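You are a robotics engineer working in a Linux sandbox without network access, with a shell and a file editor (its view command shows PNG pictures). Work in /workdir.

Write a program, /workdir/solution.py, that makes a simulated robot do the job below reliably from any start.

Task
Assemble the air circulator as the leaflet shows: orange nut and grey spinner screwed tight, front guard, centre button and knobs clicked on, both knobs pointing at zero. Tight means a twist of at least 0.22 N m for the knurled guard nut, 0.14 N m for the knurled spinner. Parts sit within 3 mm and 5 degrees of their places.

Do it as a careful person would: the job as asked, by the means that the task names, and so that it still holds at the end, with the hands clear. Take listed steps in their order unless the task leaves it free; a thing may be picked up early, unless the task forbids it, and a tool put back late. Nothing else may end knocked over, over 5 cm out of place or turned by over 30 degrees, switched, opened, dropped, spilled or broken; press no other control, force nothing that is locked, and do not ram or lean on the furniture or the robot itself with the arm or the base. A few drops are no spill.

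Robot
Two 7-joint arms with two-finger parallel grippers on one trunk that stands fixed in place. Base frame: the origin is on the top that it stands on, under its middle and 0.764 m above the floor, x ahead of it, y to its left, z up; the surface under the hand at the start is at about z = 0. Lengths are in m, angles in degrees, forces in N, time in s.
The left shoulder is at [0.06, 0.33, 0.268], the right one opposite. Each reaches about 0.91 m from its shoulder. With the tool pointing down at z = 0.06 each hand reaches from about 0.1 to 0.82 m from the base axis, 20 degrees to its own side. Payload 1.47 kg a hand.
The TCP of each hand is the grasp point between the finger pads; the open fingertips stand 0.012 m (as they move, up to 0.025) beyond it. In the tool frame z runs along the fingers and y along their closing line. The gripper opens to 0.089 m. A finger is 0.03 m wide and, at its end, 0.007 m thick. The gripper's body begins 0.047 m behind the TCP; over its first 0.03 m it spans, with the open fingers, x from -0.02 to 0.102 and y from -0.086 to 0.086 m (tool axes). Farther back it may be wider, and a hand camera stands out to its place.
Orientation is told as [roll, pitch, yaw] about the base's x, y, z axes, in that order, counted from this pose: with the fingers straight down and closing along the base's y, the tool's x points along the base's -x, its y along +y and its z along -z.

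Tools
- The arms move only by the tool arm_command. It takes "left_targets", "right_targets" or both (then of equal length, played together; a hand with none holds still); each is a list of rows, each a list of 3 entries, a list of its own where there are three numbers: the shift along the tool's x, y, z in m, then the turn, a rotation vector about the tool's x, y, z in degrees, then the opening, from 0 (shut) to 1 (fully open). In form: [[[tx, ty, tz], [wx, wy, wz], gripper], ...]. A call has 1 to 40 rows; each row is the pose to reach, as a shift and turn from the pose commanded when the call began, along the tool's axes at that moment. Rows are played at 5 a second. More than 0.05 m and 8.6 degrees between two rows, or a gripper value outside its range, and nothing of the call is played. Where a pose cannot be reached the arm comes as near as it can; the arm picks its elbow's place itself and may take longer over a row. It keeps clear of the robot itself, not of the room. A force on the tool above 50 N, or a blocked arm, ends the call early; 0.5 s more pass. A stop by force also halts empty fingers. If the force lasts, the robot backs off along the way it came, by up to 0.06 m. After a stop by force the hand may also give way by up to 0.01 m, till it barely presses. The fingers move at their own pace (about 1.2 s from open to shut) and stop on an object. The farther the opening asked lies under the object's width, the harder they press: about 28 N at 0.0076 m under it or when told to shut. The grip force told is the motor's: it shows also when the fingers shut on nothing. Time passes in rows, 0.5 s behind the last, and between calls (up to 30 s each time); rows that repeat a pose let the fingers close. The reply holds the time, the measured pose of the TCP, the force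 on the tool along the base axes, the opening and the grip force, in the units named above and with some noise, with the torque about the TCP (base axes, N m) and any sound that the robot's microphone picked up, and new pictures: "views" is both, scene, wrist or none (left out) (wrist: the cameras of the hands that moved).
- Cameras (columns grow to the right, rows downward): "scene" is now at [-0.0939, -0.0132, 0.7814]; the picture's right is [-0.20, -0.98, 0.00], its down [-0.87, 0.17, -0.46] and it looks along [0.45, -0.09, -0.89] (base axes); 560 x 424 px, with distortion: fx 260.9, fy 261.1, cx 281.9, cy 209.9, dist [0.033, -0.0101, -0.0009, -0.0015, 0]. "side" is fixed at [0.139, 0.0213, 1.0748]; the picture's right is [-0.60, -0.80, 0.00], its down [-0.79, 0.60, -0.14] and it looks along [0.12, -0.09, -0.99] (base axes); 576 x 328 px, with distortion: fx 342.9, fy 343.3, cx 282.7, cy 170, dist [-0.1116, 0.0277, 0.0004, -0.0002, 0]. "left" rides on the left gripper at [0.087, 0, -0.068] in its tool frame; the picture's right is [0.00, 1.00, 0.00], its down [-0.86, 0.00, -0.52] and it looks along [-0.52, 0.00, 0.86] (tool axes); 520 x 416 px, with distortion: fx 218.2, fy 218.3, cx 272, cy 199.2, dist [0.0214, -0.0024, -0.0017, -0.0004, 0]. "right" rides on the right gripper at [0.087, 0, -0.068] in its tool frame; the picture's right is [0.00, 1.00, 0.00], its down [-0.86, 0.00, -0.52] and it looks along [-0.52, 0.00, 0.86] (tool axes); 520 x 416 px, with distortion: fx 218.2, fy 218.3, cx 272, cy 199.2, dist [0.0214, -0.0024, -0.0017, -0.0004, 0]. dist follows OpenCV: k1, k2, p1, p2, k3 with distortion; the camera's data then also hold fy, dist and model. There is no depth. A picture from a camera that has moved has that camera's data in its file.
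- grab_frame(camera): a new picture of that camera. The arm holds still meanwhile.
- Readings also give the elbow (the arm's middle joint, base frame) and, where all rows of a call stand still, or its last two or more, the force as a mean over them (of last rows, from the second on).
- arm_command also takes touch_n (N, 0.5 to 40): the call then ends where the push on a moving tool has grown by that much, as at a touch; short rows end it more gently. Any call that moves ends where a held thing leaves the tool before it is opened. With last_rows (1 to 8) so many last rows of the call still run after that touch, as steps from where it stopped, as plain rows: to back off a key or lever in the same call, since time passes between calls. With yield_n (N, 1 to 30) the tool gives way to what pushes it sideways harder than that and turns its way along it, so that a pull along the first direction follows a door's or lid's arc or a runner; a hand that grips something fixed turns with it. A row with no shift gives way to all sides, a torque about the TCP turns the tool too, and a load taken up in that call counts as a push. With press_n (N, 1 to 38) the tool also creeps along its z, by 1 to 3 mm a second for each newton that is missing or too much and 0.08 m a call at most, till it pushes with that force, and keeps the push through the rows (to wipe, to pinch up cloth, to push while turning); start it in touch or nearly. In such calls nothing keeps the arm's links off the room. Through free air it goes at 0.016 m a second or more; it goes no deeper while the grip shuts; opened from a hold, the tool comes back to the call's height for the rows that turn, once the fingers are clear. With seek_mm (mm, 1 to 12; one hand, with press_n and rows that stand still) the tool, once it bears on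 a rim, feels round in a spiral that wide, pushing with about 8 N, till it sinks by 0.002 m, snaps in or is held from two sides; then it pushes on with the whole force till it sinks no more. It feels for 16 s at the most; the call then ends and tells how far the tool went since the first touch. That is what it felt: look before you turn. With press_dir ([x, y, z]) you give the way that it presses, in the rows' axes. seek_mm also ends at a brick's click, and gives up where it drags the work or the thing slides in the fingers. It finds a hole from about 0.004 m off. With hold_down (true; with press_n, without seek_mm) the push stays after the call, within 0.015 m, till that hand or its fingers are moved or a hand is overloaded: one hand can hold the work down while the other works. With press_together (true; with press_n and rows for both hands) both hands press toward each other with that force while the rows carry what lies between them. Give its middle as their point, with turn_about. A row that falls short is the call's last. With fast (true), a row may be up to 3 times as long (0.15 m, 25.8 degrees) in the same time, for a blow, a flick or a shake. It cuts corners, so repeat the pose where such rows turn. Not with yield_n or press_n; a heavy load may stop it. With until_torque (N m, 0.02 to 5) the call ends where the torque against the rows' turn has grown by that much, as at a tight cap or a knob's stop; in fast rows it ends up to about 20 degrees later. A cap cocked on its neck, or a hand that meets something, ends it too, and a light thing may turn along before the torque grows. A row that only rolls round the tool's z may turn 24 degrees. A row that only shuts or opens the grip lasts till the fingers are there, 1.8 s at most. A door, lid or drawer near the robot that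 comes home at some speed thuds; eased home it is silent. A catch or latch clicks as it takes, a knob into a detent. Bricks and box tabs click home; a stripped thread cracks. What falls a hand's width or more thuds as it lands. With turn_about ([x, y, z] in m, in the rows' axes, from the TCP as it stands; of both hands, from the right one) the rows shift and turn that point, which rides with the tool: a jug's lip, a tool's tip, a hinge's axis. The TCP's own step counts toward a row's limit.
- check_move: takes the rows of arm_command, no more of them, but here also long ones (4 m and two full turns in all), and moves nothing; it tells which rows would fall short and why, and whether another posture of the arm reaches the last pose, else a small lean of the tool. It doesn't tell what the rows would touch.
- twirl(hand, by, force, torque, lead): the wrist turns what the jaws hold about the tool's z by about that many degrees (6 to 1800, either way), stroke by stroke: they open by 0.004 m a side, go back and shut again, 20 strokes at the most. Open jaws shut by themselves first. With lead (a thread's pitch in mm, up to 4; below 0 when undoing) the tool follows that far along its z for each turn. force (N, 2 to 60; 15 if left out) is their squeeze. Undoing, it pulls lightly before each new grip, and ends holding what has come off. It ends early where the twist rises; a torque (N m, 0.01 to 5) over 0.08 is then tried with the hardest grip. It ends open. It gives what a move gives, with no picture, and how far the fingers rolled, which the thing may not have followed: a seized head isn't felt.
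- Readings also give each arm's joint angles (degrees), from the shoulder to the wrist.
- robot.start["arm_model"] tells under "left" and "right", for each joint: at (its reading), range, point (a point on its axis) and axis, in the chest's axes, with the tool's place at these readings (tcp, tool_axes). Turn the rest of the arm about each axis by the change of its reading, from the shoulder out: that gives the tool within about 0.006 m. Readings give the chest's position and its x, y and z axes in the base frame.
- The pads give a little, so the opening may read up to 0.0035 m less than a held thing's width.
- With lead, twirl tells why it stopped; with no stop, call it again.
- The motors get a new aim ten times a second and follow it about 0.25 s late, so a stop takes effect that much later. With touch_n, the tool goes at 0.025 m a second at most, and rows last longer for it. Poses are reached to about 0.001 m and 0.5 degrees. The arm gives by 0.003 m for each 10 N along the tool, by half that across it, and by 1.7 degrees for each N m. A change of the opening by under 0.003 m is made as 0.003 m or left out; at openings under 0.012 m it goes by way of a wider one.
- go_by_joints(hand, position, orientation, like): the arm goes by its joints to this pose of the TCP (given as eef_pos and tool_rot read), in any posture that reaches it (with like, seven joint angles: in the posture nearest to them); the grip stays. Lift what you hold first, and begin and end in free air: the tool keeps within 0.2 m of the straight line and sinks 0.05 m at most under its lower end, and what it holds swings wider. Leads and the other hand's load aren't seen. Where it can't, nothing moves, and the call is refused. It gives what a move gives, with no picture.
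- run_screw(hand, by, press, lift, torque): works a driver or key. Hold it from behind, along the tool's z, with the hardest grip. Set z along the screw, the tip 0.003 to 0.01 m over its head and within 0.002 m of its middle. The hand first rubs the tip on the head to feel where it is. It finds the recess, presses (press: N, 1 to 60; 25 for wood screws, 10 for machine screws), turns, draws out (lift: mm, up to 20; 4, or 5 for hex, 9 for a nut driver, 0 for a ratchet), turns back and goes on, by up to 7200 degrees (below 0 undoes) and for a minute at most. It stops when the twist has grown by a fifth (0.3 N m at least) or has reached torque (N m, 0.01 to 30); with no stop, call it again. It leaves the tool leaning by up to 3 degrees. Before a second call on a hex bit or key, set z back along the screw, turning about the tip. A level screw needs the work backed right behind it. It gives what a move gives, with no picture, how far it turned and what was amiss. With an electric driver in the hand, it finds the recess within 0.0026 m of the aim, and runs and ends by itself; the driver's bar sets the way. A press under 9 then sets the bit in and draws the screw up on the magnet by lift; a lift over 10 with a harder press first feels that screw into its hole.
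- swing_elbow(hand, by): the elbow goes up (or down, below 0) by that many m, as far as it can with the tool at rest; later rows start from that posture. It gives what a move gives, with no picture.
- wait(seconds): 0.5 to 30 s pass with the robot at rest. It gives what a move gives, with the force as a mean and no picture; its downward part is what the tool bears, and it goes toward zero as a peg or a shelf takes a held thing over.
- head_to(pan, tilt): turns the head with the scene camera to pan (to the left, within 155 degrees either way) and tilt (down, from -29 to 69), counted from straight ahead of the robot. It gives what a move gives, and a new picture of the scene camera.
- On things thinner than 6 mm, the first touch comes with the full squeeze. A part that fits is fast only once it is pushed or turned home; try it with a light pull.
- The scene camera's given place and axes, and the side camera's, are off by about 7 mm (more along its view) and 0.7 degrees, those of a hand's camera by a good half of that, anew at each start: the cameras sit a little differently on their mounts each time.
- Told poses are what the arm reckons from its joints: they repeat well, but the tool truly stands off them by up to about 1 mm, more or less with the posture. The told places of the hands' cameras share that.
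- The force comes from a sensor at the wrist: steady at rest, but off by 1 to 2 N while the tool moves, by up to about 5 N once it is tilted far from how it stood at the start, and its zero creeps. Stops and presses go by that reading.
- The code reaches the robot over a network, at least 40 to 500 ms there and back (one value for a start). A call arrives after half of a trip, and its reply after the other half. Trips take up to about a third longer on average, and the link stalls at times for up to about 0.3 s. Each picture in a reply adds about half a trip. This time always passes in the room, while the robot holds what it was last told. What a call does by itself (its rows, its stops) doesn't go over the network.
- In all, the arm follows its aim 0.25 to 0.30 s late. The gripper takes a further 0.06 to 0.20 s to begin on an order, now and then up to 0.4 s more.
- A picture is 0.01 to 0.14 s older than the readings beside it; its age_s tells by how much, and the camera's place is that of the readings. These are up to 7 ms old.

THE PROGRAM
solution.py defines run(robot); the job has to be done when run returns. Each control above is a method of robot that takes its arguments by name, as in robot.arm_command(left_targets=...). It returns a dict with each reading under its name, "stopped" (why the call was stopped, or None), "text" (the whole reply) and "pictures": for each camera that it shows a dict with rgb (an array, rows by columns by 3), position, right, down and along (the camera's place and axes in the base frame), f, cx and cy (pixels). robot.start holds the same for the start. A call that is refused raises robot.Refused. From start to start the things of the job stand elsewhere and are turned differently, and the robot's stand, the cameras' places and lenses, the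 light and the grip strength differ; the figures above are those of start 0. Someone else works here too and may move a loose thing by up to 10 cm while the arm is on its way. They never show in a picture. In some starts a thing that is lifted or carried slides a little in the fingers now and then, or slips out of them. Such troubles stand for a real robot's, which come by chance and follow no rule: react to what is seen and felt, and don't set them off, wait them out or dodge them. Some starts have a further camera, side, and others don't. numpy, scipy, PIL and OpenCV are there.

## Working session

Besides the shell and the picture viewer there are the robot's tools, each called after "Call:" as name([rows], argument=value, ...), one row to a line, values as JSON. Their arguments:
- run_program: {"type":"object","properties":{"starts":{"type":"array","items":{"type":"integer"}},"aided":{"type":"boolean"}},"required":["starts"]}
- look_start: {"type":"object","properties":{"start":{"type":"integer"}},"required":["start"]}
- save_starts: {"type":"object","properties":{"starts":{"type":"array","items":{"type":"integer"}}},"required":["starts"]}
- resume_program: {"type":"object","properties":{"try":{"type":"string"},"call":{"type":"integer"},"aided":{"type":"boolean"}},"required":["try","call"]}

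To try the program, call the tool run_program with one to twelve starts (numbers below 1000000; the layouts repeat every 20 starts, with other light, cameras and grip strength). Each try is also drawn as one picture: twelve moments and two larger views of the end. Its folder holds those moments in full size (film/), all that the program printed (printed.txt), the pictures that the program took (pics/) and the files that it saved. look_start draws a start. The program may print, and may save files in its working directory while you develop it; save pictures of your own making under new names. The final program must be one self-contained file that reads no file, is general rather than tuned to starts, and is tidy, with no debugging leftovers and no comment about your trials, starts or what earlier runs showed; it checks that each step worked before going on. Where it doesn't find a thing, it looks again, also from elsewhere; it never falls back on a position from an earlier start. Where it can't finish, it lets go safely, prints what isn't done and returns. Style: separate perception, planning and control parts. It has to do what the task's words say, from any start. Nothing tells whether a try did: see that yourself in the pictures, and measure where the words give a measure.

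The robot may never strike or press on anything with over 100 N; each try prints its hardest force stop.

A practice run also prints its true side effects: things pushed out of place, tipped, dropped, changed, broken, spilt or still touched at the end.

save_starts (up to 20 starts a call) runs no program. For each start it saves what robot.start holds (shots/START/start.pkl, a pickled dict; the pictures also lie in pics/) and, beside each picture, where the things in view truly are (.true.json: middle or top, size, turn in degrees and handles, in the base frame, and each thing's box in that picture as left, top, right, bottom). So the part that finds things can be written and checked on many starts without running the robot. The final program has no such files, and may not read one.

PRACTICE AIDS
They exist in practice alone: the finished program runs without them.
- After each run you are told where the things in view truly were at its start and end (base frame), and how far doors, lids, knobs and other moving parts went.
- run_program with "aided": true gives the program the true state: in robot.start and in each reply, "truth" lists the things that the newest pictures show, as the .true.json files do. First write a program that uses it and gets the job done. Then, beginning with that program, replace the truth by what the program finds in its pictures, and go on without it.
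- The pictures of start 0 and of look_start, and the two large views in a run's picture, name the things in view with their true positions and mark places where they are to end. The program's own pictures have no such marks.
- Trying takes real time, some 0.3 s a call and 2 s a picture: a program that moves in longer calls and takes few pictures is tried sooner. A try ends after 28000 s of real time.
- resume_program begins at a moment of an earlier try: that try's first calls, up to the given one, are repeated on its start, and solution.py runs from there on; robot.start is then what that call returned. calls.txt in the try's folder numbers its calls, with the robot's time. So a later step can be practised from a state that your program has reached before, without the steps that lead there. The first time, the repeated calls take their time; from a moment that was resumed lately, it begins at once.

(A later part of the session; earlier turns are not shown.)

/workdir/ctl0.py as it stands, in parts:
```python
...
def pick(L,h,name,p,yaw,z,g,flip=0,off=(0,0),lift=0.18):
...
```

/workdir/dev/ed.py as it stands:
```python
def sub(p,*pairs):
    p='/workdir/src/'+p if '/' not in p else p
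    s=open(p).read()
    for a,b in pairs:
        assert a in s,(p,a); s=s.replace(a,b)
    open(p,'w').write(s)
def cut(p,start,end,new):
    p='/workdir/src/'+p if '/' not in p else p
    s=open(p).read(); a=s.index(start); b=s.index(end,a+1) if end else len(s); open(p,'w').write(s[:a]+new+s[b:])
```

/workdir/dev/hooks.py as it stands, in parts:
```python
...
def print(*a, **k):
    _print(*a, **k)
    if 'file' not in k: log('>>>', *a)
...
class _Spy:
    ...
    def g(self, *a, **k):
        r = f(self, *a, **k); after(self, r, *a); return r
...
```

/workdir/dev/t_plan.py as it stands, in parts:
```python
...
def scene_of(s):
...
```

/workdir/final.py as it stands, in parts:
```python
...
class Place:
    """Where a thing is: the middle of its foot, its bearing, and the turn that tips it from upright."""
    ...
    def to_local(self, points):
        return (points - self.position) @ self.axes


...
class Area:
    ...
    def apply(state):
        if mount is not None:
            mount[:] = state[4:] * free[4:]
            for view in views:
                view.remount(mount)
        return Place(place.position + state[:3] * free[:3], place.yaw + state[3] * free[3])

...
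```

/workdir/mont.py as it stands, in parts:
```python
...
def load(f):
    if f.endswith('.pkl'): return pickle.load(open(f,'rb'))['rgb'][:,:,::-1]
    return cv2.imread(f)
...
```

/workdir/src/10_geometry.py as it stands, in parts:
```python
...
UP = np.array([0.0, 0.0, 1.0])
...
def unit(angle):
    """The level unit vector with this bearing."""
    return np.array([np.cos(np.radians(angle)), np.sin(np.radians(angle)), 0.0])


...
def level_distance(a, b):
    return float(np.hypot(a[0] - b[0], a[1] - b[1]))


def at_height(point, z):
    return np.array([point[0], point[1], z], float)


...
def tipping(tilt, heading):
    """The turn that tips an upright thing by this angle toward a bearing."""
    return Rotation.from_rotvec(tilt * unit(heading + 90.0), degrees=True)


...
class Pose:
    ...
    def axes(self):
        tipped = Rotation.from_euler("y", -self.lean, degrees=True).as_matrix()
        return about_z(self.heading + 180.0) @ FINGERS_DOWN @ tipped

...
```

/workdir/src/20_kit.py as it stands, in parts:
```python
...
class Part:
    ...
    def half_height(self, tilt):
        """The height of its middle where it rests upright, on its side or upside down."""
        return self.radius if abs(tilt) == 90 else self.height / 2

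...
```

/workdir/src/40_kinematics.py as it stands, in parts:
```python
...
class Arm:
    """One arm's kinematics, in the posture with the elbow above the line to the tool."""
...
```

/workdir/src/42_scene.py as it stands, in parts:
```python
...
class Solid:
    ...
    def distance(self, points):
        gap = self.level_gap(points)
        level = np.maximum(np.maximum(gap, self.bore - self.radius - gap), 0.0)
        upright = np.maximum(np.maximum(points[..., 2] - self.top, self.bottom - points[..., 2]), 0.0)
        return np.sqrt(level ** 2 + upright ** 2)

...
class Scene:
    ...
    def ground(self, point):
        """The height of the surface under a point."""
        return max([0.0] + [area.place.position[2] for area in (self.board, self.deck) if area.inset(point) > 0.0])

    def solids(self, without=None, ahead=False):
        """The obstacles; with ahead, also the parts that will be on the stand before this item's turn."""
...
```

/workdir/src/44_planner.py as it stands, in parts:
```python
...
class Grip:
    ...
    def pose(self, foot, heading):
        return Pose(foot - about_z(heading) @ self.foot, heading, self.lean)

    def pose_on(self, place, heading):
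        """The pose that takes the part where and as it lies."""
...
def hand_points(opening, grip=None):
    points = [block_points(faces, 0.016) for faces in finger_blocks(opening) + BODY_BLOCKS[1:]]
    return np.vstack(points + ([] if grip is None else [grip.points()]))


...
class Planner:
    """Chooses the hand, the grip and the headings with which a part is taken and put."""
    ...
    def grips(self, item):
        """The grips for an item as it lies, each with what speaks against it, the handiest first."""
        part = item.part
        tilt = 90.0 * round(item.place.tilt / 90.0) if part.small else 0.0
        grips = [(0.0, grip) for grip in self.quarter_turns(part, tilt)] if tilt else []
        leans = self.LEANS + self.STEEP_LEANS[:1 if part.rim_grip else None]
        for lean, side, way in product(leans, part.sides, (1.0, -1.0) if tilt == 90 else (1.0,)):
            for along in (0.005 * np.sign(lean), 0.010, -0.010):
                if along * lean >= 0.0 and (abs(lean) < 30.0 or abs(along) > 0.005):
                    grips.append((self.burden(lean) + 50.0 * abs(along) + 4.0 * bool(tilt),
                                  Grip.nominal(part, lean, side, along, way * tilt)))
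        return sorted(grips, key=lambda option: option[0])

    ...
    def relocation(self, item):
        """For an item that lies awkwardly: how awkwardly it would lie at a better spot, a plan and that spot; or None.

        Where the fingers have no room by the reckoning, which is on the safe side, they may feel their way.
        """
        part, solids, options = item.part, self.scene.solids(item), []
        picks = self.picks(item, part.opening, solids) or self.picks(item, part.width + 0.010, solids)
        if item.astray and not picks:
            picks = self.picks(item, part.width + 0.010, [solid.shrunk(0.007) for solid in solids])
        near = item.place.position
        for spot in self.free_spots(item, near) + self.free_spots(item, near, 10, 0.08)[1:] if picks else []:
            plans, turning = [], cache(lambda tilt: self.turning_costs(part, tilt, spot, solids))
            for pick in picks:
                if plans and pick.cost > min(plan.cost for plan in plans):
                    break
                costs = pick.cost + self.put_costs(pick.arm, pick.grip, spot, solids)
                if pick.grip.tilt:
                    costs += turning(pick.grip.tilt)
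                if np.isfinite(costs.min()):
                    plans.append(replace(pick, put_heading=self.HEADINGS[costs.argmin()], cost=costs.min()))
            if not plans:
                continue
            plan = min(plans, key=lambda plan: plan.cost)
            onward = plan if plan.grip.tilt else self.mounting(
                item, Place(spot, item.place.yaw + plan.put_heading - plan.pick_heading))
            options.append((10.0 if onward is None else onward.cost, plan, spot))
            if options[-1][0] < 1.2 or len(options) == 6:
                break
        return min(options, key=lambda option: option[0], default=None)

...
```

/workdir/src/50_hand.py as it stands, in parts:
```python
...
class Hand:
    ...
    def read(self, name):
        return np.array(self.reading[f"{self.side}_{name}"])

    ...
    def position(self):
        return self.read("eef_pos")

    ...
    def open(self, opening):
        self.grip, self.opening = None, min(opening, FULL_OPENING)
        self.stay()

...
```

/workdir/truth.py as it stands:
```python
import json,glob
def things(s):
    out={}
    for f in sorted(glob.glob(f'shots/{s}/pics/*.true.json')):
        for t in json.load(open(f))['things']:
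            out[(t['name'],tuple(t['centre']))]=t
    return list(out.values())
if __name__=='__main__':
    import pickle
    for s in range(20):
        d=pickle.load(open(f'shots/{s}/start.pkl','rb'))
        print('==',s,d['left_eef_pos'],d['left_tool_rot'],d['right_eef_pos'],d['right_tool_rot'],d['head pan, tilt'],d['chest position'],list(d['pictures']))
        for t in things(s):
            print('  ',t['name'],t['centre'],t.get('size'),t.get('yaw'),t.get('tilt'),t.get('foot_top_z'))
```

```bash
cd /workdir; cat > dev/t_plan2.py <<'E'
import sys; A=sys.argv[1:]; sys.argv=sys.argv[:1]
src=open('dev/t_plan.py').read().split("if __name__")[0]; exec(src)
def lying(part,xy,tilt,b,sc):
    tip=tipping(tilt,b); mid=at_height(xy,sc.ground(at_height(xy,0))+part.half_height(tilt))
    return Place(mid-tip.apply(part.height/2*UP),tip=tip)
rng=np.random.default_rng(int(A[0]))
for n in range(int(A[1])):
    s=int(rng.integers(20)); st=pickle.load(open(f'shots/{s}/start.pkl','rb')); sc=scene_of(s); P=Planner([Arm(st,'left'),Arm(st,'right')],sc)
    k=int(rng.choice([0,5,5,7,7])); it=sc.items[k]
    for j in sc.items[:k]: j.mounted=True
    while True:
        xy=sc.stand.position+rng.uniform(0.07,0.25)*unit(rng.uniform(0,360))
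        if min(so.distance(at_height(xy,sc.ground(xy)+0.01)) for so in sc.solids(it))>it.part.radius*0.7 and xy[0]>0.15: break
    tilt=float(rng.choice([90,180])); it.place=lying(it.part,xy,tilt,rng.uniform(0,360),sc); it.astray=True
    out=f'{s} {it.part.name[:7]} t{tilt:.0f} at {sc.stand.to_local(xy)[:2]*1e3//1}'; t0=time.time()
    for step in range(5):
        r=P.relocation(it)
        if r is None: out+=' NONE'; break
        c,p,spot=r; g=p.grip; pick=g.pose_on(it.place,p.pick_heading); put=g.pose(spot,p.put_heading)
        low=lambda pose:(pose.position[2]+(hand_points(it.part.width)@pose.axes[2]).min())*1e3
        out+=f' | {p.arm.side[0]} {pick.lean:.0f}>{put.lean:.0f} t{g.tilt:.0f} c{p.cost:.1f} low {low(pick)-sc.ground(it.middle)*1e3:.1f},{low(put)-9:.1f} d{level_distance(spot,it.middle):.2f}'
        if not g.tilt: break
        it.place=lying(it.part,spot,g.tilt,p.put_heading,sc)
    print(out,'%.0fs'%(time.time()-t0),flush=True)
E
export OMP_NUM_THREADS=1; (python dev/t_plan.py > /tmp/p1.txt 2>&1 &); python dev/t_plan2.py 1 16; sleep 20; cut -c1-330 /tmp/p1.txt
```

```text
9 spinner t180 at [148. 189.] | r -57>33 t-90 c7.5 low 2.0,2.0 d0.07 | l 0>0 t90 c4.6 low 5.5,5.5 d0.08 | r 33>-57 t0 c3.2 low 2.0,2.0 d0.02 9s
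18 centre  t90 at [ 70. 207.] | l 26>26 t-90 c6.7 low 2.5,2.5 d0.31 | r 0>0 t90 c4.0 low 2.5,2.5 d0.05 | l 33>-57 t0 c2.3 low 2.0,2.0 d0.04 9s
1 knob t180 at [-120.   35.] | r -57>33 t-90 c0.9 low 2.0,2.0 d0.15 | l 33>-57 t0 c2.9 low 2.0,2.0 d0.05 4s
2 centre  t90 at [   0. -118.] | l 26>26 t-90 c7.1 low 2.5,2.5 d0.07 | l 33>-57 t0 c0.5 low 2.0,2.0 d0.01 5s
9 spinner t90 at [ 63. 101.] | l 19>19 t-90 c7.8 low 5.5,5.5 d0.30 | l 33>-57 t0 c1.0 low 2.0,2.0 d0.09 11s
19 spinner t90 at [141.  58.] | l 0>0 t-90 c5.9 low 5.5,5.5 d0.16 | l 0>0 t-90 c4.5 low 5.5,5.5 d0.03 | l 0>0 t-90 c4.7 low 5.5,5.5 d0.01 | l 0>0 t-90 c4.7 low 5.5,5.5 d0.01 | l 0>0 t-90 c4.7 low 5.5,5.5 d0.03 21s
15 centre  t90 at [-27. 174.] | r 33>-57 t0 c0.6 low 2.0,2.0 d0.01 2s
16 centre  t180 at [122. 164.] | r 0>0 t180 c4.6 low 2.5,2.5 d0.05 | l 0>0 t180 c4.0 low 2.5,2.5 d0.04 | l 0>0 t180 c4.0 low 2.5,2.5 d0.04 | r 0>0 t180 c4.0 low 2.5,2.5 d0.00 | r -0>0 t180 c4.0 low 2.5,2.5 d0.00 24s
1 centre  t180 at [ 75. 197.] | l 0>0 t180 c4.1 low 2.5,2.5 d0.08 | r 33>-57 t90 c2.8 low 2.0,2.0 d0.04 | l 0>0 t90 c4.1 low 2.5,2.5 d0.04 | r 33>-57 t0 c2.9 low 2.0,2.0 d0.04 12s
16 spinner t90 at [ 144. -172.] | r 0>0 t90 c5.4 low 5.5,5.5 d0.40 | l 33>-57 t0 c2.6 low 2.0,2.0 d0.07 8s
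6 spinner t180 at [119.   5.] | r 0>0 t180 c6.5 low 5.5,5.5 d0.19 | r -57>33 t-90 c1.7 low 2.0,2.0 d0.05 | r 33>-57 t0 c1.4 low 2.0,2.0 d0.01 16s
12 spinner t180 at [ 26. 117.] | l 26>26 t180 c6.8 low 5.5,5.5 d0.13 | l 0>0 t180 c4.0 low 5.5,5.5 d0.00 | l 0>0 t180 c4.0 low 5.5,5.5 d0.00 | l 0>0 t180 c4.0 low 5.5,5.5 d0.00 | l 0>0 t180 c4.0 low 5.5,5.5 d0.00 16s
16 centre  t90 at [142. 197.] | r 0>0 t-90 c10.3 low 2.5,2.5 d0.19 | r 0>0 t-90 c4.1 low 2.5,2.5 d0.03 | r 0>0 t-90 c4.1 low 2.5,2.5 d0.03 | r 0>0 t-90 c4.0 low 2.5,2.5 d0.04 | r 0>0 t-90 c4.0 low 2.5,2.5 d0.03 15s
9 centre  t90 at [  5. 188.] | l 0>0 t-90 c4.8 low 2.5,2.5 d0.01 | l 0>0 t90 c4.2 low 2.5,2.5 d0.07 | r 33>-57 t0 c3.5 low 2.0,2.0 d0.03 6s
17 spinner t90 at [115. 185.] | l 0>0 t-90 c5.9 low 5.5,5.5 d0.08 | r -57>33 t-0 c3.8 low 2.0,2.0 d0.01 8s
7 knob t180 at [-83.  60.] | r -57>33 t-90 c0.9 low 2.0,2.0 d0.18 | l 33>-57 t0 c2.9 low 2.0,2.0 d0.05 4s
0 6s kno:l-13/-115,-89/2.0 [kno:r+19/5,63/2.3[  94 -126]] kno:r/74,-63/0.3 [gua:r/-82,23/0.5[  96 -124]] [spi:r+19/-33,94/3.1[125 145]] rea:l/62,1/0.1 gua:r/-37,-2/1.7 rot:r/1,-2/0.0 spi:l/-131,0/0.5 fro:r/-1,-2/0.0 cen:r+26/1,-2/2.3
1 3s kno:l+13/17,74/2.1 kno:r+13/34,-3/1.8 [gua:r/-89,-51/0.6[ -34 -174]] rea:l/5,-4/0.0 gua:r/-51,-3/0.9 rot:l+7/13,4/1.1 spi:l/-25,4/0.1 fro:r/2,-3/0.0 cen:r/-4,-3/0.0
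2 5s [kno:l+26/-20,-63/3.1[ 94 164]] kno:l/-44,67/0.7 kno:r+13/24,-8/1.8 [gua:l/-13,43/0.2[ -24 -164]] rea:l/3,-1/0.0 gua:l/3,-4/1.2 rot:l+19/24,-4/1.9 spi:l/-22,-4/0.1 fro:r/-3,2/0.0 cen:r/-3,2/0.0
3 2s kno:l+13/22,140/2.3 kno:r+13/38,97/2.3 rea:l/-13,-2/0.0 gua:l/-4,-3/0.7 rot:l+7/-15,-3/1.1 spi:l/-4,-3/0.0 fro:r/-5,0/0.8 cen:r/-1,0/0.8
4 4s [kno:l+19/-16,-65/2.6[ 94 164]] kno:l/-56,66/0.4 kno:r+13/19,-9/1.8 [gua:l/-14,54/0.5[ -34 -174]] rea:l/-0,-2/0.0 gua:l/54,4/1.0 rot:l+19/19,4/1.9 spi:l/-22,4/0.1 fro:r/4,1/0.0 cen:r/4,1/0.0
5 3s kno:l+13/29,83/2.1 kno:r+13/37,-0/1.8 [gua:r/-100,-48/0.8[ -34 -174]] rea:l/-4,-5/0.0 gua:r/-48,-1/1.1 rot:l+7/13,4/1.1 spi:l/-26,4/0.1 fro:r/4,-1/0.0 cen:r/-2,-1/0.0
6 4s kno:l+7/-21,13/1.2 kno:r+13/-21,-80/2.0 [gua:r/-71,-29/0.6[ -34 -174]] [spi:r/54,-78/1.2[ -45 -345]] rea:l/52,4/0.1 gua:r/-29,-1/1.0 rot:r/5,-1/0.0 spi:r/90,-1/1.2 fro:r/2,-1/0.0 cen:r+13/3,-1/1.5
7 3s kno:l+13/19,73/1.9 kno:r+13/36,-1/1.9 [gua:r/-100,-49/0.7[ -34 -174]] rea:l/-4,-5/0.0 gua:r/-49,-1/1.0 rot:l+7/13,4/1.1 spi:l/-25,4/0.1 fro:r/4,-1/0.0 cen:r/-2,-1/0.0
8 3s kno:l+7/-19,24/1.2 kno:r+13/-18,-77/2.0 [gua:r/-53,22/0.5[ 106 -124]] [spi:r/-21,-56/0.6[ -25 -165]] rea:l/54,-3/0.1 gua:r/22,-4/1.1 rot:r/-5,-4/0.0 spi:r/-48,-4/0.1 fro:r/3,-4/0.0 cen:r+13/-4,-4/1.5
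9 6s [kno:l+26/-21,-63/3.1[ 94 164]] kno:l/-44,68/0.8 kno:r+13/13,-19/2.4 [gua:l/-32,55/0.5[ -34 -174]] rea:l/3,-1/0.0 gua:l/55,-4/0.9 rot:l+19/24,-4/1.9 spi:l/-21,-4/0.1 fro:r/-3,2/0.0 cen:r/-4,2/0.0
10 3s kno:r/-38,-16/0.0 kno:r+7/25,-45/1.4 [gua:r/-67,88/0.3[ -84 -314]] [spi:r+13/-10,-56/1.8[ -25 -175]] rea:r/-35,-5/0.0 gua:r/88,1/0.8 rot:r/-0,1/0.0 spi:r/-27,1/0.1 fro:r/-2,1/0.0 cen:r+13/2,1/1.5
11 4s kno:r/-42,-23/0.1 kno:r+13/19,-63/2.0 [gua:r/-70,-79/0.6[ -54 -334]] [spi:r+19/-15,99/2.9[125 145]] rea:r/-39,2/0.0 gua:r/-79,-3/1.1 rot:r/5,-3/0.0 spi:r/129,-3/0.4 fro:r/-2,-3/0.0 cen:r+19/2,-3/1.9
12 6s [kno:l+26/-21,-63/3.1[ 94 164]] kno:l/-44,68/0.8 kno:r+13/13,-19/2.4 [gua:l/-12,55/0.4[ -34 -174]] rea:l/3,-1/0.0 gua:l/55,-4/0.9 rot:l+19/24,-4/1.9 spi:l/-21,-4/0.1 fro:r/-3,2/0.0 cen:r/-4,2/0.0
13 3s kno:r/-36,-9/0.0 kno:r/29,-38/0.1 [gua:r/-84,12/0.2[ -94 -304]] [spi:r+13/6,-24/1.7[ -25 -165]] rea:r/-33,2/0.0 gua:r/12,-1/0.6 rot:r/3,-1/0.0 spi:r/-24,-1/0.1 fro:r/1,-1/0.0 cen:r+13/-2,-1/1.5
14 9s [kno:l+19/15,-49/2.5[ 94 164]] kno:l/-29,77/0.8 [kno:r+26/-42,106/4.6[ -26 -166]] kno:r/-63,88/0.8 [gua:r/-106,-53/0.4[ -24 -164]] [spi:r+7/-40,136/2.1[ 125 -135]] rea:l/1,-4/0.1 gua:r/87,-0/1.2 rot:l/34,-5/0.0 spi:r/145,-0/1.1 fro:r/4,-0/0.0 cen:r+19/-5,-0/1.9
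15 4s kno:l+7/-0,8/1.2 [kno:r+19/2,49/2.2[-106   24]] kno:r/70,-55/0.3 [spi:r+19/-16,-38/2.2[-105   15]] rea:r/-42,1/0.0 gua:r/-94,-2/1.7 rot:r/2,-2/0.0 spi:r/-29,-2/0.1 fro:r/3,-2/0.0 cen:r+26/-0,-2/2.3
16 12s kno:r+13/-40,-13/1.9 [kno:r/22,-1/0.6[-106 -316]] kno:r+19/89,33/3.1 [gua:r/-54,-85/0.3[ -84 -314]] [spi:r+19/-0,105/3.0[125 145]] rea:r/-33,-4/0.0 gua:r/105,-2/0.8 rot:r/-1,-2/0.0 spi:r/136,-2/0.5 fro:r/-0,-2/0.0 cen:r+19/5,-2/1.9
17 2s kno:l+13/31,82/2.0 kno:r+13/39,5/1.6 [gua:r/-129,-55/0.5[ -24 -184]] rea:l/43,3/0.0 gua:r/-55,3/0.8 rot:l+7/5,4/1.1 spi:l/-25,4/0.1 fro:r/4,3/0.0 cen:r/-0,3/0.0
18 4s [kno:l+26/-21,-1/2.8[-96  34]] kno:l/-51,62/0.2 [kno:r+13/3,-3/1.7[-136  -76]] kno:l/-16,-3/0.0 rea:l/-7,2/0.0 gua:l/-2,-1/0.6 rot:l+19/-35,-1/1.9 spi:l/-1,-1/0.0 fro:r/-3,3/0.6 cen:r/-4,3/0.6
19 3s kno:l+13/23,75/2.1 kno:r+13/39,-1/1.8 [gua:r/-99,-47/0.8[ -34 -174]] rea:l/-2,-3/0.0 gua:r/-47,-1/1.1 rot:l+7/16,-4/1.1 spi:l/-24,-4/0.1 fro:r/-5,-1/0.0 cen:r/-1,-1/0.0
```

```bash
cd /workdir; cat > /tmp/e.py <<'E'
exec(open('dev/ed.py').read())
sub('44_planner.py',('4.0 * bool(tilt)','15.0 * bool(tilt)'),
('''            if options[-1][0] < 1.2 or len(options) == 6:''','''            if options[-1][0] < 1.2 or len(options) > 5 and min(option[0] for option in options) < 15.0:'''))
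E
python /tmp/e.py; export OMP_NUM_THREADS=1; (python dev/t_plan2.py 2 14 > /tmp/p2.txt 2>&1 &); python dev/t_plan2.py 1 16 | sed 's/ low [0-9.,]*//g'; sleep 30; sed 's/ low [0-9.,]*//g' /tmp/p2.txt
```

```text
9 spinner t180 at [148. 189.] | r -57>33 t-90 c7.5 d0.07 | l 33>-57 t0 c0.6 d0.39 11s
18 centre  t90 at [ 70. 207.] | l 26>26 t-90 c17.7 d0.31 | r 33>-57 t0 c0.2 d0.15 9s
1 knob t180 at [-120.   35.] | r -57>33 t-90 c0.9 d0.15 | l 33>-57 t0 c2.9 d0.05 4s
2 centre  t90 at [   0. -118.] | l 26>26 t-90 c17.9 d0.09 | l 33>-57 t0 c1.1 d0.01 7s
9 spinner t90 at [ 63. 101.] | l 19>19 t-90 c18.8 d0.30 | l 33>-57 t0 c1.0 d0.09 11s
19 spinner t90 at [141.  58.] | l 0>0 t-90 c16.8 d0.34 | r 33>-57 t0 c4.5 d0.04 8s
15 centre  t90 at [-27. 174.] | r 33>-57 t0 c0.6 d0.01 2s
16 centre  t180 at [122. 164.] | l -57>33 t-90 c3.8 d0.10 | r 33>-57 t0 c0.3 d0.08 9s
1 centre  t180 at [ 75. 197.] | r 33>-57 t90 c4.6 d0.11 | l 33>-57 t0 c2.0 d0.43 10s
16 spinner t90 at [ 144. -172.] | r 33>-57 t0 c1.5 d0.40 6s
6 spinner t180 at [119.   5.] | r 33>-57 t90 c1.4 d0.23 | r 33>-57 t0 c0.3 d0.01 12s
12 spinner t180 at [ 26. 117.] | l 26>26 t180 c17.7 d0.29 | l 0>0 t180 c15.0 d0.00 | l 0>0 t180 c15.0 d0.00 | l 0>0 t180 c15.0 d0.00 | l 0>0 t180 c15.0 d0.00 33s
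16 centre  t90 at [142. 197.] | r 0>0 t-90 c21.3 d0.24 | r 33>-57 t0 c4.8 d0.20 10s
9 centre  t90 at [  5. 188.] | l 0>0 t-90 c15.7 d0.37 | l 33>-57 t0 c1.0 d0.01 6s
17 spinner t90 at [115. 185.] | l 0>0 t90 c16.7 d0.19 | r 33>-57 t0 c2.6 d0.02 11s
7 knob t180 at [-83.  60.] | r -57>33 t-90 c0.9 d0.18 | l 33>-57 t0 c2.9 d0.05 5s
16 spinner t90 at [  48. -114.] | r -35>-35 t-90 c20.1 d0.37 | r 33>-57 t0 c2.1 d0.04 6s
1 centre  t180 at [97. 35.] | l -57>33 t-90 c1.9 d0.22 | l 0>0 t90 c15.1 d0.32 | l 33>-57 t0 c0.2 d0.04 20s
4 centre  t180 at [100. 138.] | r -57>33 t-90 c1.6 d0.35 | l 33>-57 t0 c0.1 d0.03 11s
8 centre  t90 at [175. -57.] | l 33>-57 t0 c4.0 d0.13 6s
7 spinner t180 at [-61.  84.] | r 33>-57 t90 c2.1 d0.10 | l 0>0 t90 c15.1 d0.06 | r 33>-57 t0 c3.5 d0.04 10s
10 centre  t180 at [112. -61.] | r 13>13 t180 c18.0 d0.23 | r 0>0 t180 c15.0 d0.36 | r 33>-57 t90 c0.2 d0.14 | r 33>-57 t0 c0.3 d0.01 25s
11 centre  t180 at [70. 54.] | l -57>33 t-90 c4.1 d0.15 | r 33>-57 t0 c0.4 d0.04 11s
4 spinner t180 at [-138. -176.] | l 0>0 t180 c15.2 d0.06 | l 0>0 t180 c15.0 d0.02 | l 0>0 t180 c15.0 d0.00 | l 0>0 t180 c15.0 d0.00 | l 0>0 t180 c15.0 d0.00 32s
11 spinner t90 at [ 114. -135.] | l -13>-13 t90 c20.2 d0.35 | r 33>-57 t0 c0.2 d0.08 8s
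8 spinner t180 at [-86. 174.] | r 33>-57 t90 c0.2 d0.04 | r 33>-57 t0 c0.2 d0.01 3s
1 spinner t180 at [85. 21.] | r -57>33 t-90 c6.0 d0.18 | l 0>0 t90 c15.5 d0.39 | l 33>-57 t0 c2.4 d0.05 18s
14 spinner t180 at [49. 92.] | r 26>26 t180 c18.3 d0.15 | r 33>-57 t90 c0.3 d0.04 | r 33>-57 t0 c0.7 d0.03 12s
15 centre  t180 at [-152.   -3.] | l -0>0 t180 c16.4 d0.13 | r 33>-57 t90 c3.1 d0.20 | r 33>-57 t0 c2.4 d0.01 11s
```

```bash
cd /workdir; ls; wc -l src/*.py dev/*.py; cat mk.sh
```

```text
__pycache__
ctl0.py
data
data_cal.pkl
dev
e1.py
e2.py
final.py
geo.py
kin.py
lg.sh
lib0.py
mk.sh
mont.py
pics
runs
shots
solution.py
src
src_049
start0
t1.py
tl.sh
truth.py
v
    78 src/10_geometry.py
    44 src/15_gripper.py
   182 src/20_kit.py
    81 src/30_view.py
   126 src/31_search.py
    99 src/32_fit.py
    76 src/34_stray.py
    82 src/40_kinematics.py
   131 src/42_scene.py
   315 src/44_planner.py
   185 src/50_hand.py
   219 src/52_workplace.py
   322 src/60_job.py
    33 dev/collect.py
    24 dev/crop.py
    61 dev/ctl1.py
    61 dev/dims.py
    33 dev/dims2.py
    48 dev/dims3.py
     9 dev/ed.py
    94 dev/hooks.py
    34 dev/lib.py
    18 dev/t_aim.py
    20 dev/t_cal.py
    12 dev/t_ch.py
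    12 dev/t_false.py
    17 dev/t_grip.py
    12 dev/t_held.py
     9 dev/t_loc.py
    32 dev/t_plan.py
    24 dev/t_plan2.py
    14 dev/t_ptr.py
    23 dev/t_rec.py
    18 dev/t_search.py
    12 dev/t_seat.py
    15 dev/t_st.py
    27 dev/t_stray.py
    24 dev/t_sum.py
     7 dev/v.py
    11 dev/v2.py
     7 dev/v3.py
    14 dev/x1.py
    34 dev/x_knob.py
    35 dev/x_push.py
    48 dev/x_push2.py
    30 dev/x_stiff.py
    15 dev/x_tight.py
    18 dev/x_tight2.py
  2845 total
cat src/*.py > final.py; if [ "$1" = final ]; then cp final.py solution.py; else cat final.py dev/hooks.py > solution.py; fi; python -m py_compile solution.py && wc -l final.py
```

```bash
cd /workdir; cat src/10_geometry.py src/15_gripper.py src/20_kit.py
```

```text
"""Assembles the air circulator: knobs, rear guard, nut, rotor, spinner, front guard, button.

The file has five parts: the kit's dimensions, perception, planning, control and the job itself.
Lengths are in metres, angles in degrees, forces in newtons; places are in the robot's base frame.
"""
from collections import Counter
from contextlib import suppress
from dataclasses import dataclass, replace
from functools import cache, cached_property
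from itertools import chain, product

import cv2
import numpy as np
from scipy import ndimage
from scipy.optimize import least_squares
from scipy.spatial.transform import Rotation

UP = np.array([0.0, 0.0, 1.0])
FINGERS_DOWN = np.diag([-1.0, 1.0, -1.0])   # the tool's axes at roll = pitch = yaw = 0


def wrap(angle):
    return (angle + 180.0) % 360.0 - 180.0


def unit(angle):
    """The level unit vector with this bearing."""
    return np.array([np.cos(np.radians(angle)), np.sin(np.radians(angle)), 0.0])


def bearing(vector):
    return float(np.degrees(np.arctan2(vector[1], vector[0])))


def normalised(vectors):
    return vectors / np.maximum(np.linalg.norm(vectors, axis=-1, keepdims=True), 1e-9)


def level_distance(a, b):
    return float(np.hypot(a[0] - b[0], a[1] - b[1]))


def at_height(point, z):
    return np.array([point[0], point[1], z], float)


def about_z(angle):
    return Rotation.from_euler("z", angle, degrees=True).as_matrix()


def tipping(tilt, heading):
    """The turn that tips an upright thing by this angle toward a bearing."""
    return Rotation.from_rotvec(tilt * unit(heading + 90.0), degrees=True)


@dataclass(frozen=True)
class Pose:
    """A tool pose with a level closing line.

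    heading is the bearing of the camera's side of the tool; lean tips the wrist toward that side.
    """
    position: np.ndarray
    heading: float
    lean: float = 0.0

    @cached_property
    def axes(self):
        tipped = Rotation.from_euler("y", -self.lean, degrees=True).as_matrix()
        return about_z(self.heading + 180.0) @ FINGERS_DOWN @ tipped

    def shifted(self, shift):
        return replace(self, position=self.position + shift)

    def at(self, z):
        return replace(self, position=at_height(self.position, z))

    def backed(self, distance):
        return self.shifted(-distance * self.axes[:, 2])


# The gripper, in the tool frame.

FULL_OPENING = 0.089


def fingertip(opening):
    """How far the fingertips stand beyond the TCP; they swing on an arc as they shut."""
    return 0.055 * np.sqrt(1.0 - ((opening / 2 - 0.009) / 0.055) ** 2) - 0.030


# Blocks that enclose it, each as two end faces (z, x from, x to, y from, y to): the palm, the body,
# the wrist, the box on its back, the camera and the camera's rod.
BODY_BLOCKS = [((-0.047, -0.022, 0.022, -0.046, 0.046), (-0.075, -0.036, 0.036, -0.050, 0.050)),
               ((-0.075, -0.032, 0.032, -0.052, 0.052), (-0.200, -0.040, 0.040, -0.052, 0.052)),
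               ((-0.200, -0.060, 0.060, -0.060, 0.060), (-0.300, -0.075, 0.075, -0.075, 0.075)),
               ((-0.082, -0.059, -0.030, -0.018, 0.018), (-0.122, -0.059, -0.030, -0.018, 0.018)),
               ((-0.060, 0.076, 0.102, -0.015, 0.015), (-0.105, 0.076, 0.114, -0.015, 0.015)),
               ((-0.090, 0.070, 0.090, -0.007, 0.007), (-0.130, 0.035, 0.055, -0.007, 0.007))]


def finger_blocks(opening):
    """The blocks of the palm and the fingers, which are those that the hand's camera sees."""
    inner, tip = opening / 2, fingertip(opening)
    blocks = BODY_BLOCKS[:1]
    for side in (-1, 1):
        faces = [(z, -half, half, side * inner, side * (inner + thick)) for z, half, thick in
                 ((tip, 0.015, 0.007), (tip - 0.030, 0.016, 0.013), (tip - 0.050, 0.017, 0.040),
                  (-0.076, 0.017, 0.043))]
        blocks += zip(faces, faces[1:])
    return blocks


def block_points(block, spacing=1.0):
    """Points on the skin of a block."""
    def steps(start, end):
        return np.linspace(start, end, int(abs(np.subtract(end, start)).max() / spacing) + 2)

    points = []
    for layer, (z, x0, x1, y0, y1) in enumerate(steps(*block)):
        points += [(x, y, z) for x in steps(x0, x1) for y in steps(y0, y1)
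                   if layer == 0 or x in (x0, x1) or y in (y0, y1)]
    return np.array(points)


# ---------------------------------------------------------------------------------------------
# The kit. Each part's frame has its origin at the middle of its foot; the stand's lies under the
# shaft, with x pointing from the knobs to the motor, which is the way to the dials' zero.
# ---------------------------------------------------------------------------------------------

@dataclass(frozen=True)
class Outline:
    """A convex edge of a part; the channel is higher inside it (sense 1) or outside (sense -1)."""
    points: np.ndarray
    channel: str
    contrast: float
    sense: float = 1.0
    hole: bool = False
    cover: np.ndarray = None    # corners of a body that may hide it

    def shifted(self, shift):
        return replace(self, points=self.points + shift)


@dataclass(frozen=True)
class Band:
    """A ring round a part's axis, and the shares of a colour there that count as none and as all."""
    colour: str
    z: float
    radii: tuple
    shares: tuple = (0.3, 1.0)


@dataclass(frozen=True)
class Edge:
    """The silhouette of some rings (radius, height) of a part, with its colour inside, or outside for a hole."""
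    colour: str
    profile: tuple
    face: int = 0    # it shows only from above (1), only from below (-1), or from all sides
    hole: bool = False


@dataclass(frozen=True)
class Looks:
    """How a part shows however it lies: as a blob of colour round a point on its axis, and by its edges."""
    middle: float    # height of that point over the foot
    radii: tuple     # within which the first edge's colour shows, and beyond which it does not
    edges: tuple


@dataclass(frozen=True, eq=False)
class Part:
    name: str
    body: tuple              # cylinders (radius, bottom, top, perhaps a bore) that enclose it
    bands: tuple
    outlines: tuple
    looks: Looks = None
    width: float = 0.0       # between the fingers
    opening: float = 0.0     # of the fingers as they come down
    tips: float = 0.0        # height of the fingertips over the foot in the grip
    rim_grip: float = 0.0    # from the axis to the grip, if it is taken by its wall
    meets: float = 0.0       # height of its foot over the stand's where the two can first touch,
    rests: float = 0.0       # where it rests when put on loosely,
    seat: float = 0.0        # and where it is home
    click_top: float = 0.0   # for a push fit: height of the face to push on
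    grip_push: float = 17.0  # and the hardest push that the grip on it bears
    lead: float = 0.0        # for a thread: its pitch in mm
    twist: float = 0.0       # and the torque to tighten it with, in N m

    @property
    def radius(self):
        return max(cylinder[0] for cylinder in self.body)

    @property
    def height(self):
        return max(cylinder[2] for cylinder in self.body)

    @property
    def colour(self):
        return self.looks.edges[0].colour

    @property
    def lies_loose(self):
        return not self.lead and not self.click_top

    @property
    def small(self):
        """Whether it fits between the fingers as a whole."""
        return 2 * self.radius < FULL_OPENING

    @property
    def sides(self):
        """The sides of the hand on which its axis can lie in the grip."""
        return (1.0, -1.0) if self.rim_grip else (0.0,)

    def half_height(self, tilt):
        """The height of its middle where it rests upright, on its side or upside down."""
        return self.radius if abs(tilt) == 90 else self.height / 2

    def hull(self):
        return np.vstack([rings((radius, bottom), (radius, top))[::4] for radius, bottom, top, *_ in self.body])


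def rings(*profile):
    return np.array([r * unit(angle) + z * UP for r, z in profile for angle in range(0, 360, 5)])


def plate(back, front, side, corner, heights):
    centres = [(front - corner, side - corner), (back + corner, side - corner),
               (back + corner, corner - side), (front - corner, corner - side)]
    return np.array([at_height(centre, z) + corner * unit(90 * quarter + angle) for z in heights
                     for quarter, centre in enumerate(centres) for angle in range(0, 91, 10)])


BOARD_TOP, BOARD_HALF = 0.009, np.array([0.17, 0.38])
STAND_BACK, STAND_FRONT, STAND_SIDE, STAND_DECK = -0.1312, 0.055, 0.064, 0.028
PINS = (np.array([-0.1071, 0.0311, 0.0]), np.array([-0.1071, -0.0311, 0.0]))

STAND = Part(
    "stand", ((0.042, 0.0, 0.090), (0.0165, 0.090, 0.108), (0.005, 0.108, 0.146)),
    (Band("white", 0.107, (0.006, 0.014), (0.2, 0.9)), Band("teal", 0.09, (0.026, 0.036), (0.4, 1.0))),
    (Outline(plate(STAND_BACK, STAND_FRONT, STAND_SIDE, 0.023, (0.0238, 0.0128)), "cool", 0.08),
     Outline(rings((0.016, 0.1063), (0.0163, 0.090)), "red", 0.08)))
KNOB = Part(
    "knob", ((0.0135, 0.0, 0.017),),
    (Band("white", 0.016, (0.0, 0.011)), Band("wood", 0.012, (0.020, 0.026))),
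    (Outline(rings((0.0134, 0.0155), (0.0115, 0.017)), "pale", 0.15),),
    Looks(0.0085, (0.009, 0.019), (
        Edge("white", ((0.0134, 0.0), (0.0134, 0.016))), Edge("white", ((0.0132, 0.016),), 1),
        Edge("white", ((0.0132, 0.0),), -1), Edge("white", ((0.0035, 0.0),), -1, True))),
    width=0.0265, opening=0.050, tips=0.0025, meets=0.036, rests=0.0297, seat=0.0285, click_top=0.017,
    grip_push=0.0)
REAR_GUARD = Part(
    "rear guard", ((0.060, 0.0, 0.003), (0.072, 0.003, 0.015, 0.055), (0.0835, 0.015, 0.046, 0.074)),
    (Band("white", 0.003, (0.020, 0.031)), Band("wood", 0.0, (0.0, 0.012), (0.1, 0.8)),
     Band("white", 0.046, (0.078, 0.084), (0.1, 0.8)), Band("wood", 0.01, (0.040, 0.070), (0.05, 0.4))),
    (Outline(rings((0.0175, 0.003)), "pale", 0.15, -1, True), Outline(rings((0.0337, 0.003)), "pale", 0.15),
     Outline(rings((0.0828, 0.046)), "pale", 0.15)),
    Looks(0.002, (0.033, 0.040), (
        Edge("white", ((0.0337, 0.0), (0.0337, 0.003))), Edge("white", ((0.0175, 0.002),), hole=True),
        Edge("white", ((0.0828, 0.041), (0.0828, 0.046))))),
    width=0.0045, opening=0.030, tips=0.035, rim_grip=0.081, meets=0.146, rests=0.090, seat=0.090)
NUT = Part(
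    "guard nut", ((0.026, 0.0, 0.012),),
    (Band("orange", 0.012, (0.018, 0.025), (0.2, 1.0)), Band("orange", 0.012, (0.0, 0.010), (0.8, 0.0)),
     Band("orange", 0.012, (0.034, 0.040), (0.6, 0.0))),
    (Outline(rings((0.026, 0.012)), "warm", 0.05), Outline(rings((0.0168, 0.012)), "warm", 0.05, -1, True)),
    Looks(0.006, (0.026, 0.032), (
        Edge("orange", ((0.026, 0.0), (0.026, 0.012))), Edge("orange", ((0.0168, 0.012),), 1, True),
        Edge("orange", ((0.0168, 0.0),), -1, True))),
    width=0.052, opening=0.072, tips=0.002, meets=0.146, rests=0.100, seat=0.093, lead=1.2, twist=0.33)
ROTOR = Part(
    "rotor", ((0.067, 0.0, 0.019), (0.020, 0.0, 0.026)),
    (Band("blue", 0.026, (0.007, 0.019), (0.2, 1.0)), Band("blue", 0.015, (0.030, 0.055), (0.2, 0.7)),
     Band("blue", 0.015, (0.070, 0.082), (0.4, 0.0))),
    (Outline(rings((0.004, 0.026)), "pale", 0.15, -1, True), Outline(rings((0.0197, 0.026)), "pale", 0.08)),
    Looks(0.012, (0.060, 0.072), (
        Edge("blue", ((0.066, 0.010),)), Edge("blue", ((0.0197, 0.0), (0.0197, 0.026))),
        Edge("blue", ((0.0197, 0.026),), 1), Edge("blue", ((0.004, 0.026),), 1, True))),
    width=0.040, opening=0.060, tips=0.020, meets=0.146, rests=0.109, seat=0.109)
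SPINNER = Part(
    "spinner", ((0.015, 0.0, 0.020),),
    (Band("dark", 0.015, (0.0, 0.011)), Band("wood", 0.010, (0.022, 0.028))),
    (Outline(rings((0.015, 0.001), (0.0151, 0.012), (0.011, 0.0172), (0.005, 0.0195)), "red", 0.04, -1),),
    Looks(0.009, (0.010, 0.020), (
        Edge("dark", ((0.015, 0.0), (0.015, 0.012), (0.011, 0.0172), (0.005, 0.0195))),
        Edge("dark", ((0.004, 0.0),), -1, True))),
    width=0.0297, opening=0.055, tips=0.0055, meets=0.146, rests=0.140, seat=0.135, lead=1.0, twist=0.20)
FRONT_GUARD = Part(
    "front guard", ((0.0885, 0.0, 0.037), (0.024, 0.0, 0.048), (0.005, 0.0, 0.058)),
    (Band("white", 0.048, (0.0, 0.021)), Band("teal", 0.008, (0.080, 0.088), (0.05, 0.7)),
     Band("wood", 0.03, (0.045, 0.070), (0.05, 0.35))),
    (Outline(rings((0.0239, 0.0475)), "pale", 0.1), Outline(rings((0.0877, 0.001), (0.0877, 0.011)), "warm", 0.05, -1)),
    Looks(0.046, (0.022, 0.030), (
        Edge("white", ((0.024, 0.038), (0.024, 0.048))), Edge("white", ((0.024, 0.048),), 1),
        Edge("teal", ((0.0877, 0.0), (0.0877, 0.011))))),
    width=0.048, opening=0.064, tips=0.038, meets=0.137, rests=0.130, seat=0.129, click_top=0.058,
    grip_push=38.0)
BUTTON = Part(
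    "centre button", ((0.019, 0.0, 0.015),),
    (Band("orange", 0.011, (0.0, 0.015)), Band("orange", 0.011, (0.026, 0.032), (0.5, 0.0))),
    (Outline(rings((0.0191, 0.0098), (0.011, 0.0135)), "warm", 0.05),),
    Looks(0.007, (0.012, 0.024), (
        Edge("orange", ((0.0191, 0.0), (0.0191, 0.0098), (0.011, 0.0135))), Edge("orange", ((0.005, 0.0),), -1, True))),
    width=0.0375, opening=0.060, tips=0.0025, meets=0.187, rests=0.1795, seat=0.178, click_top=0.015)
```

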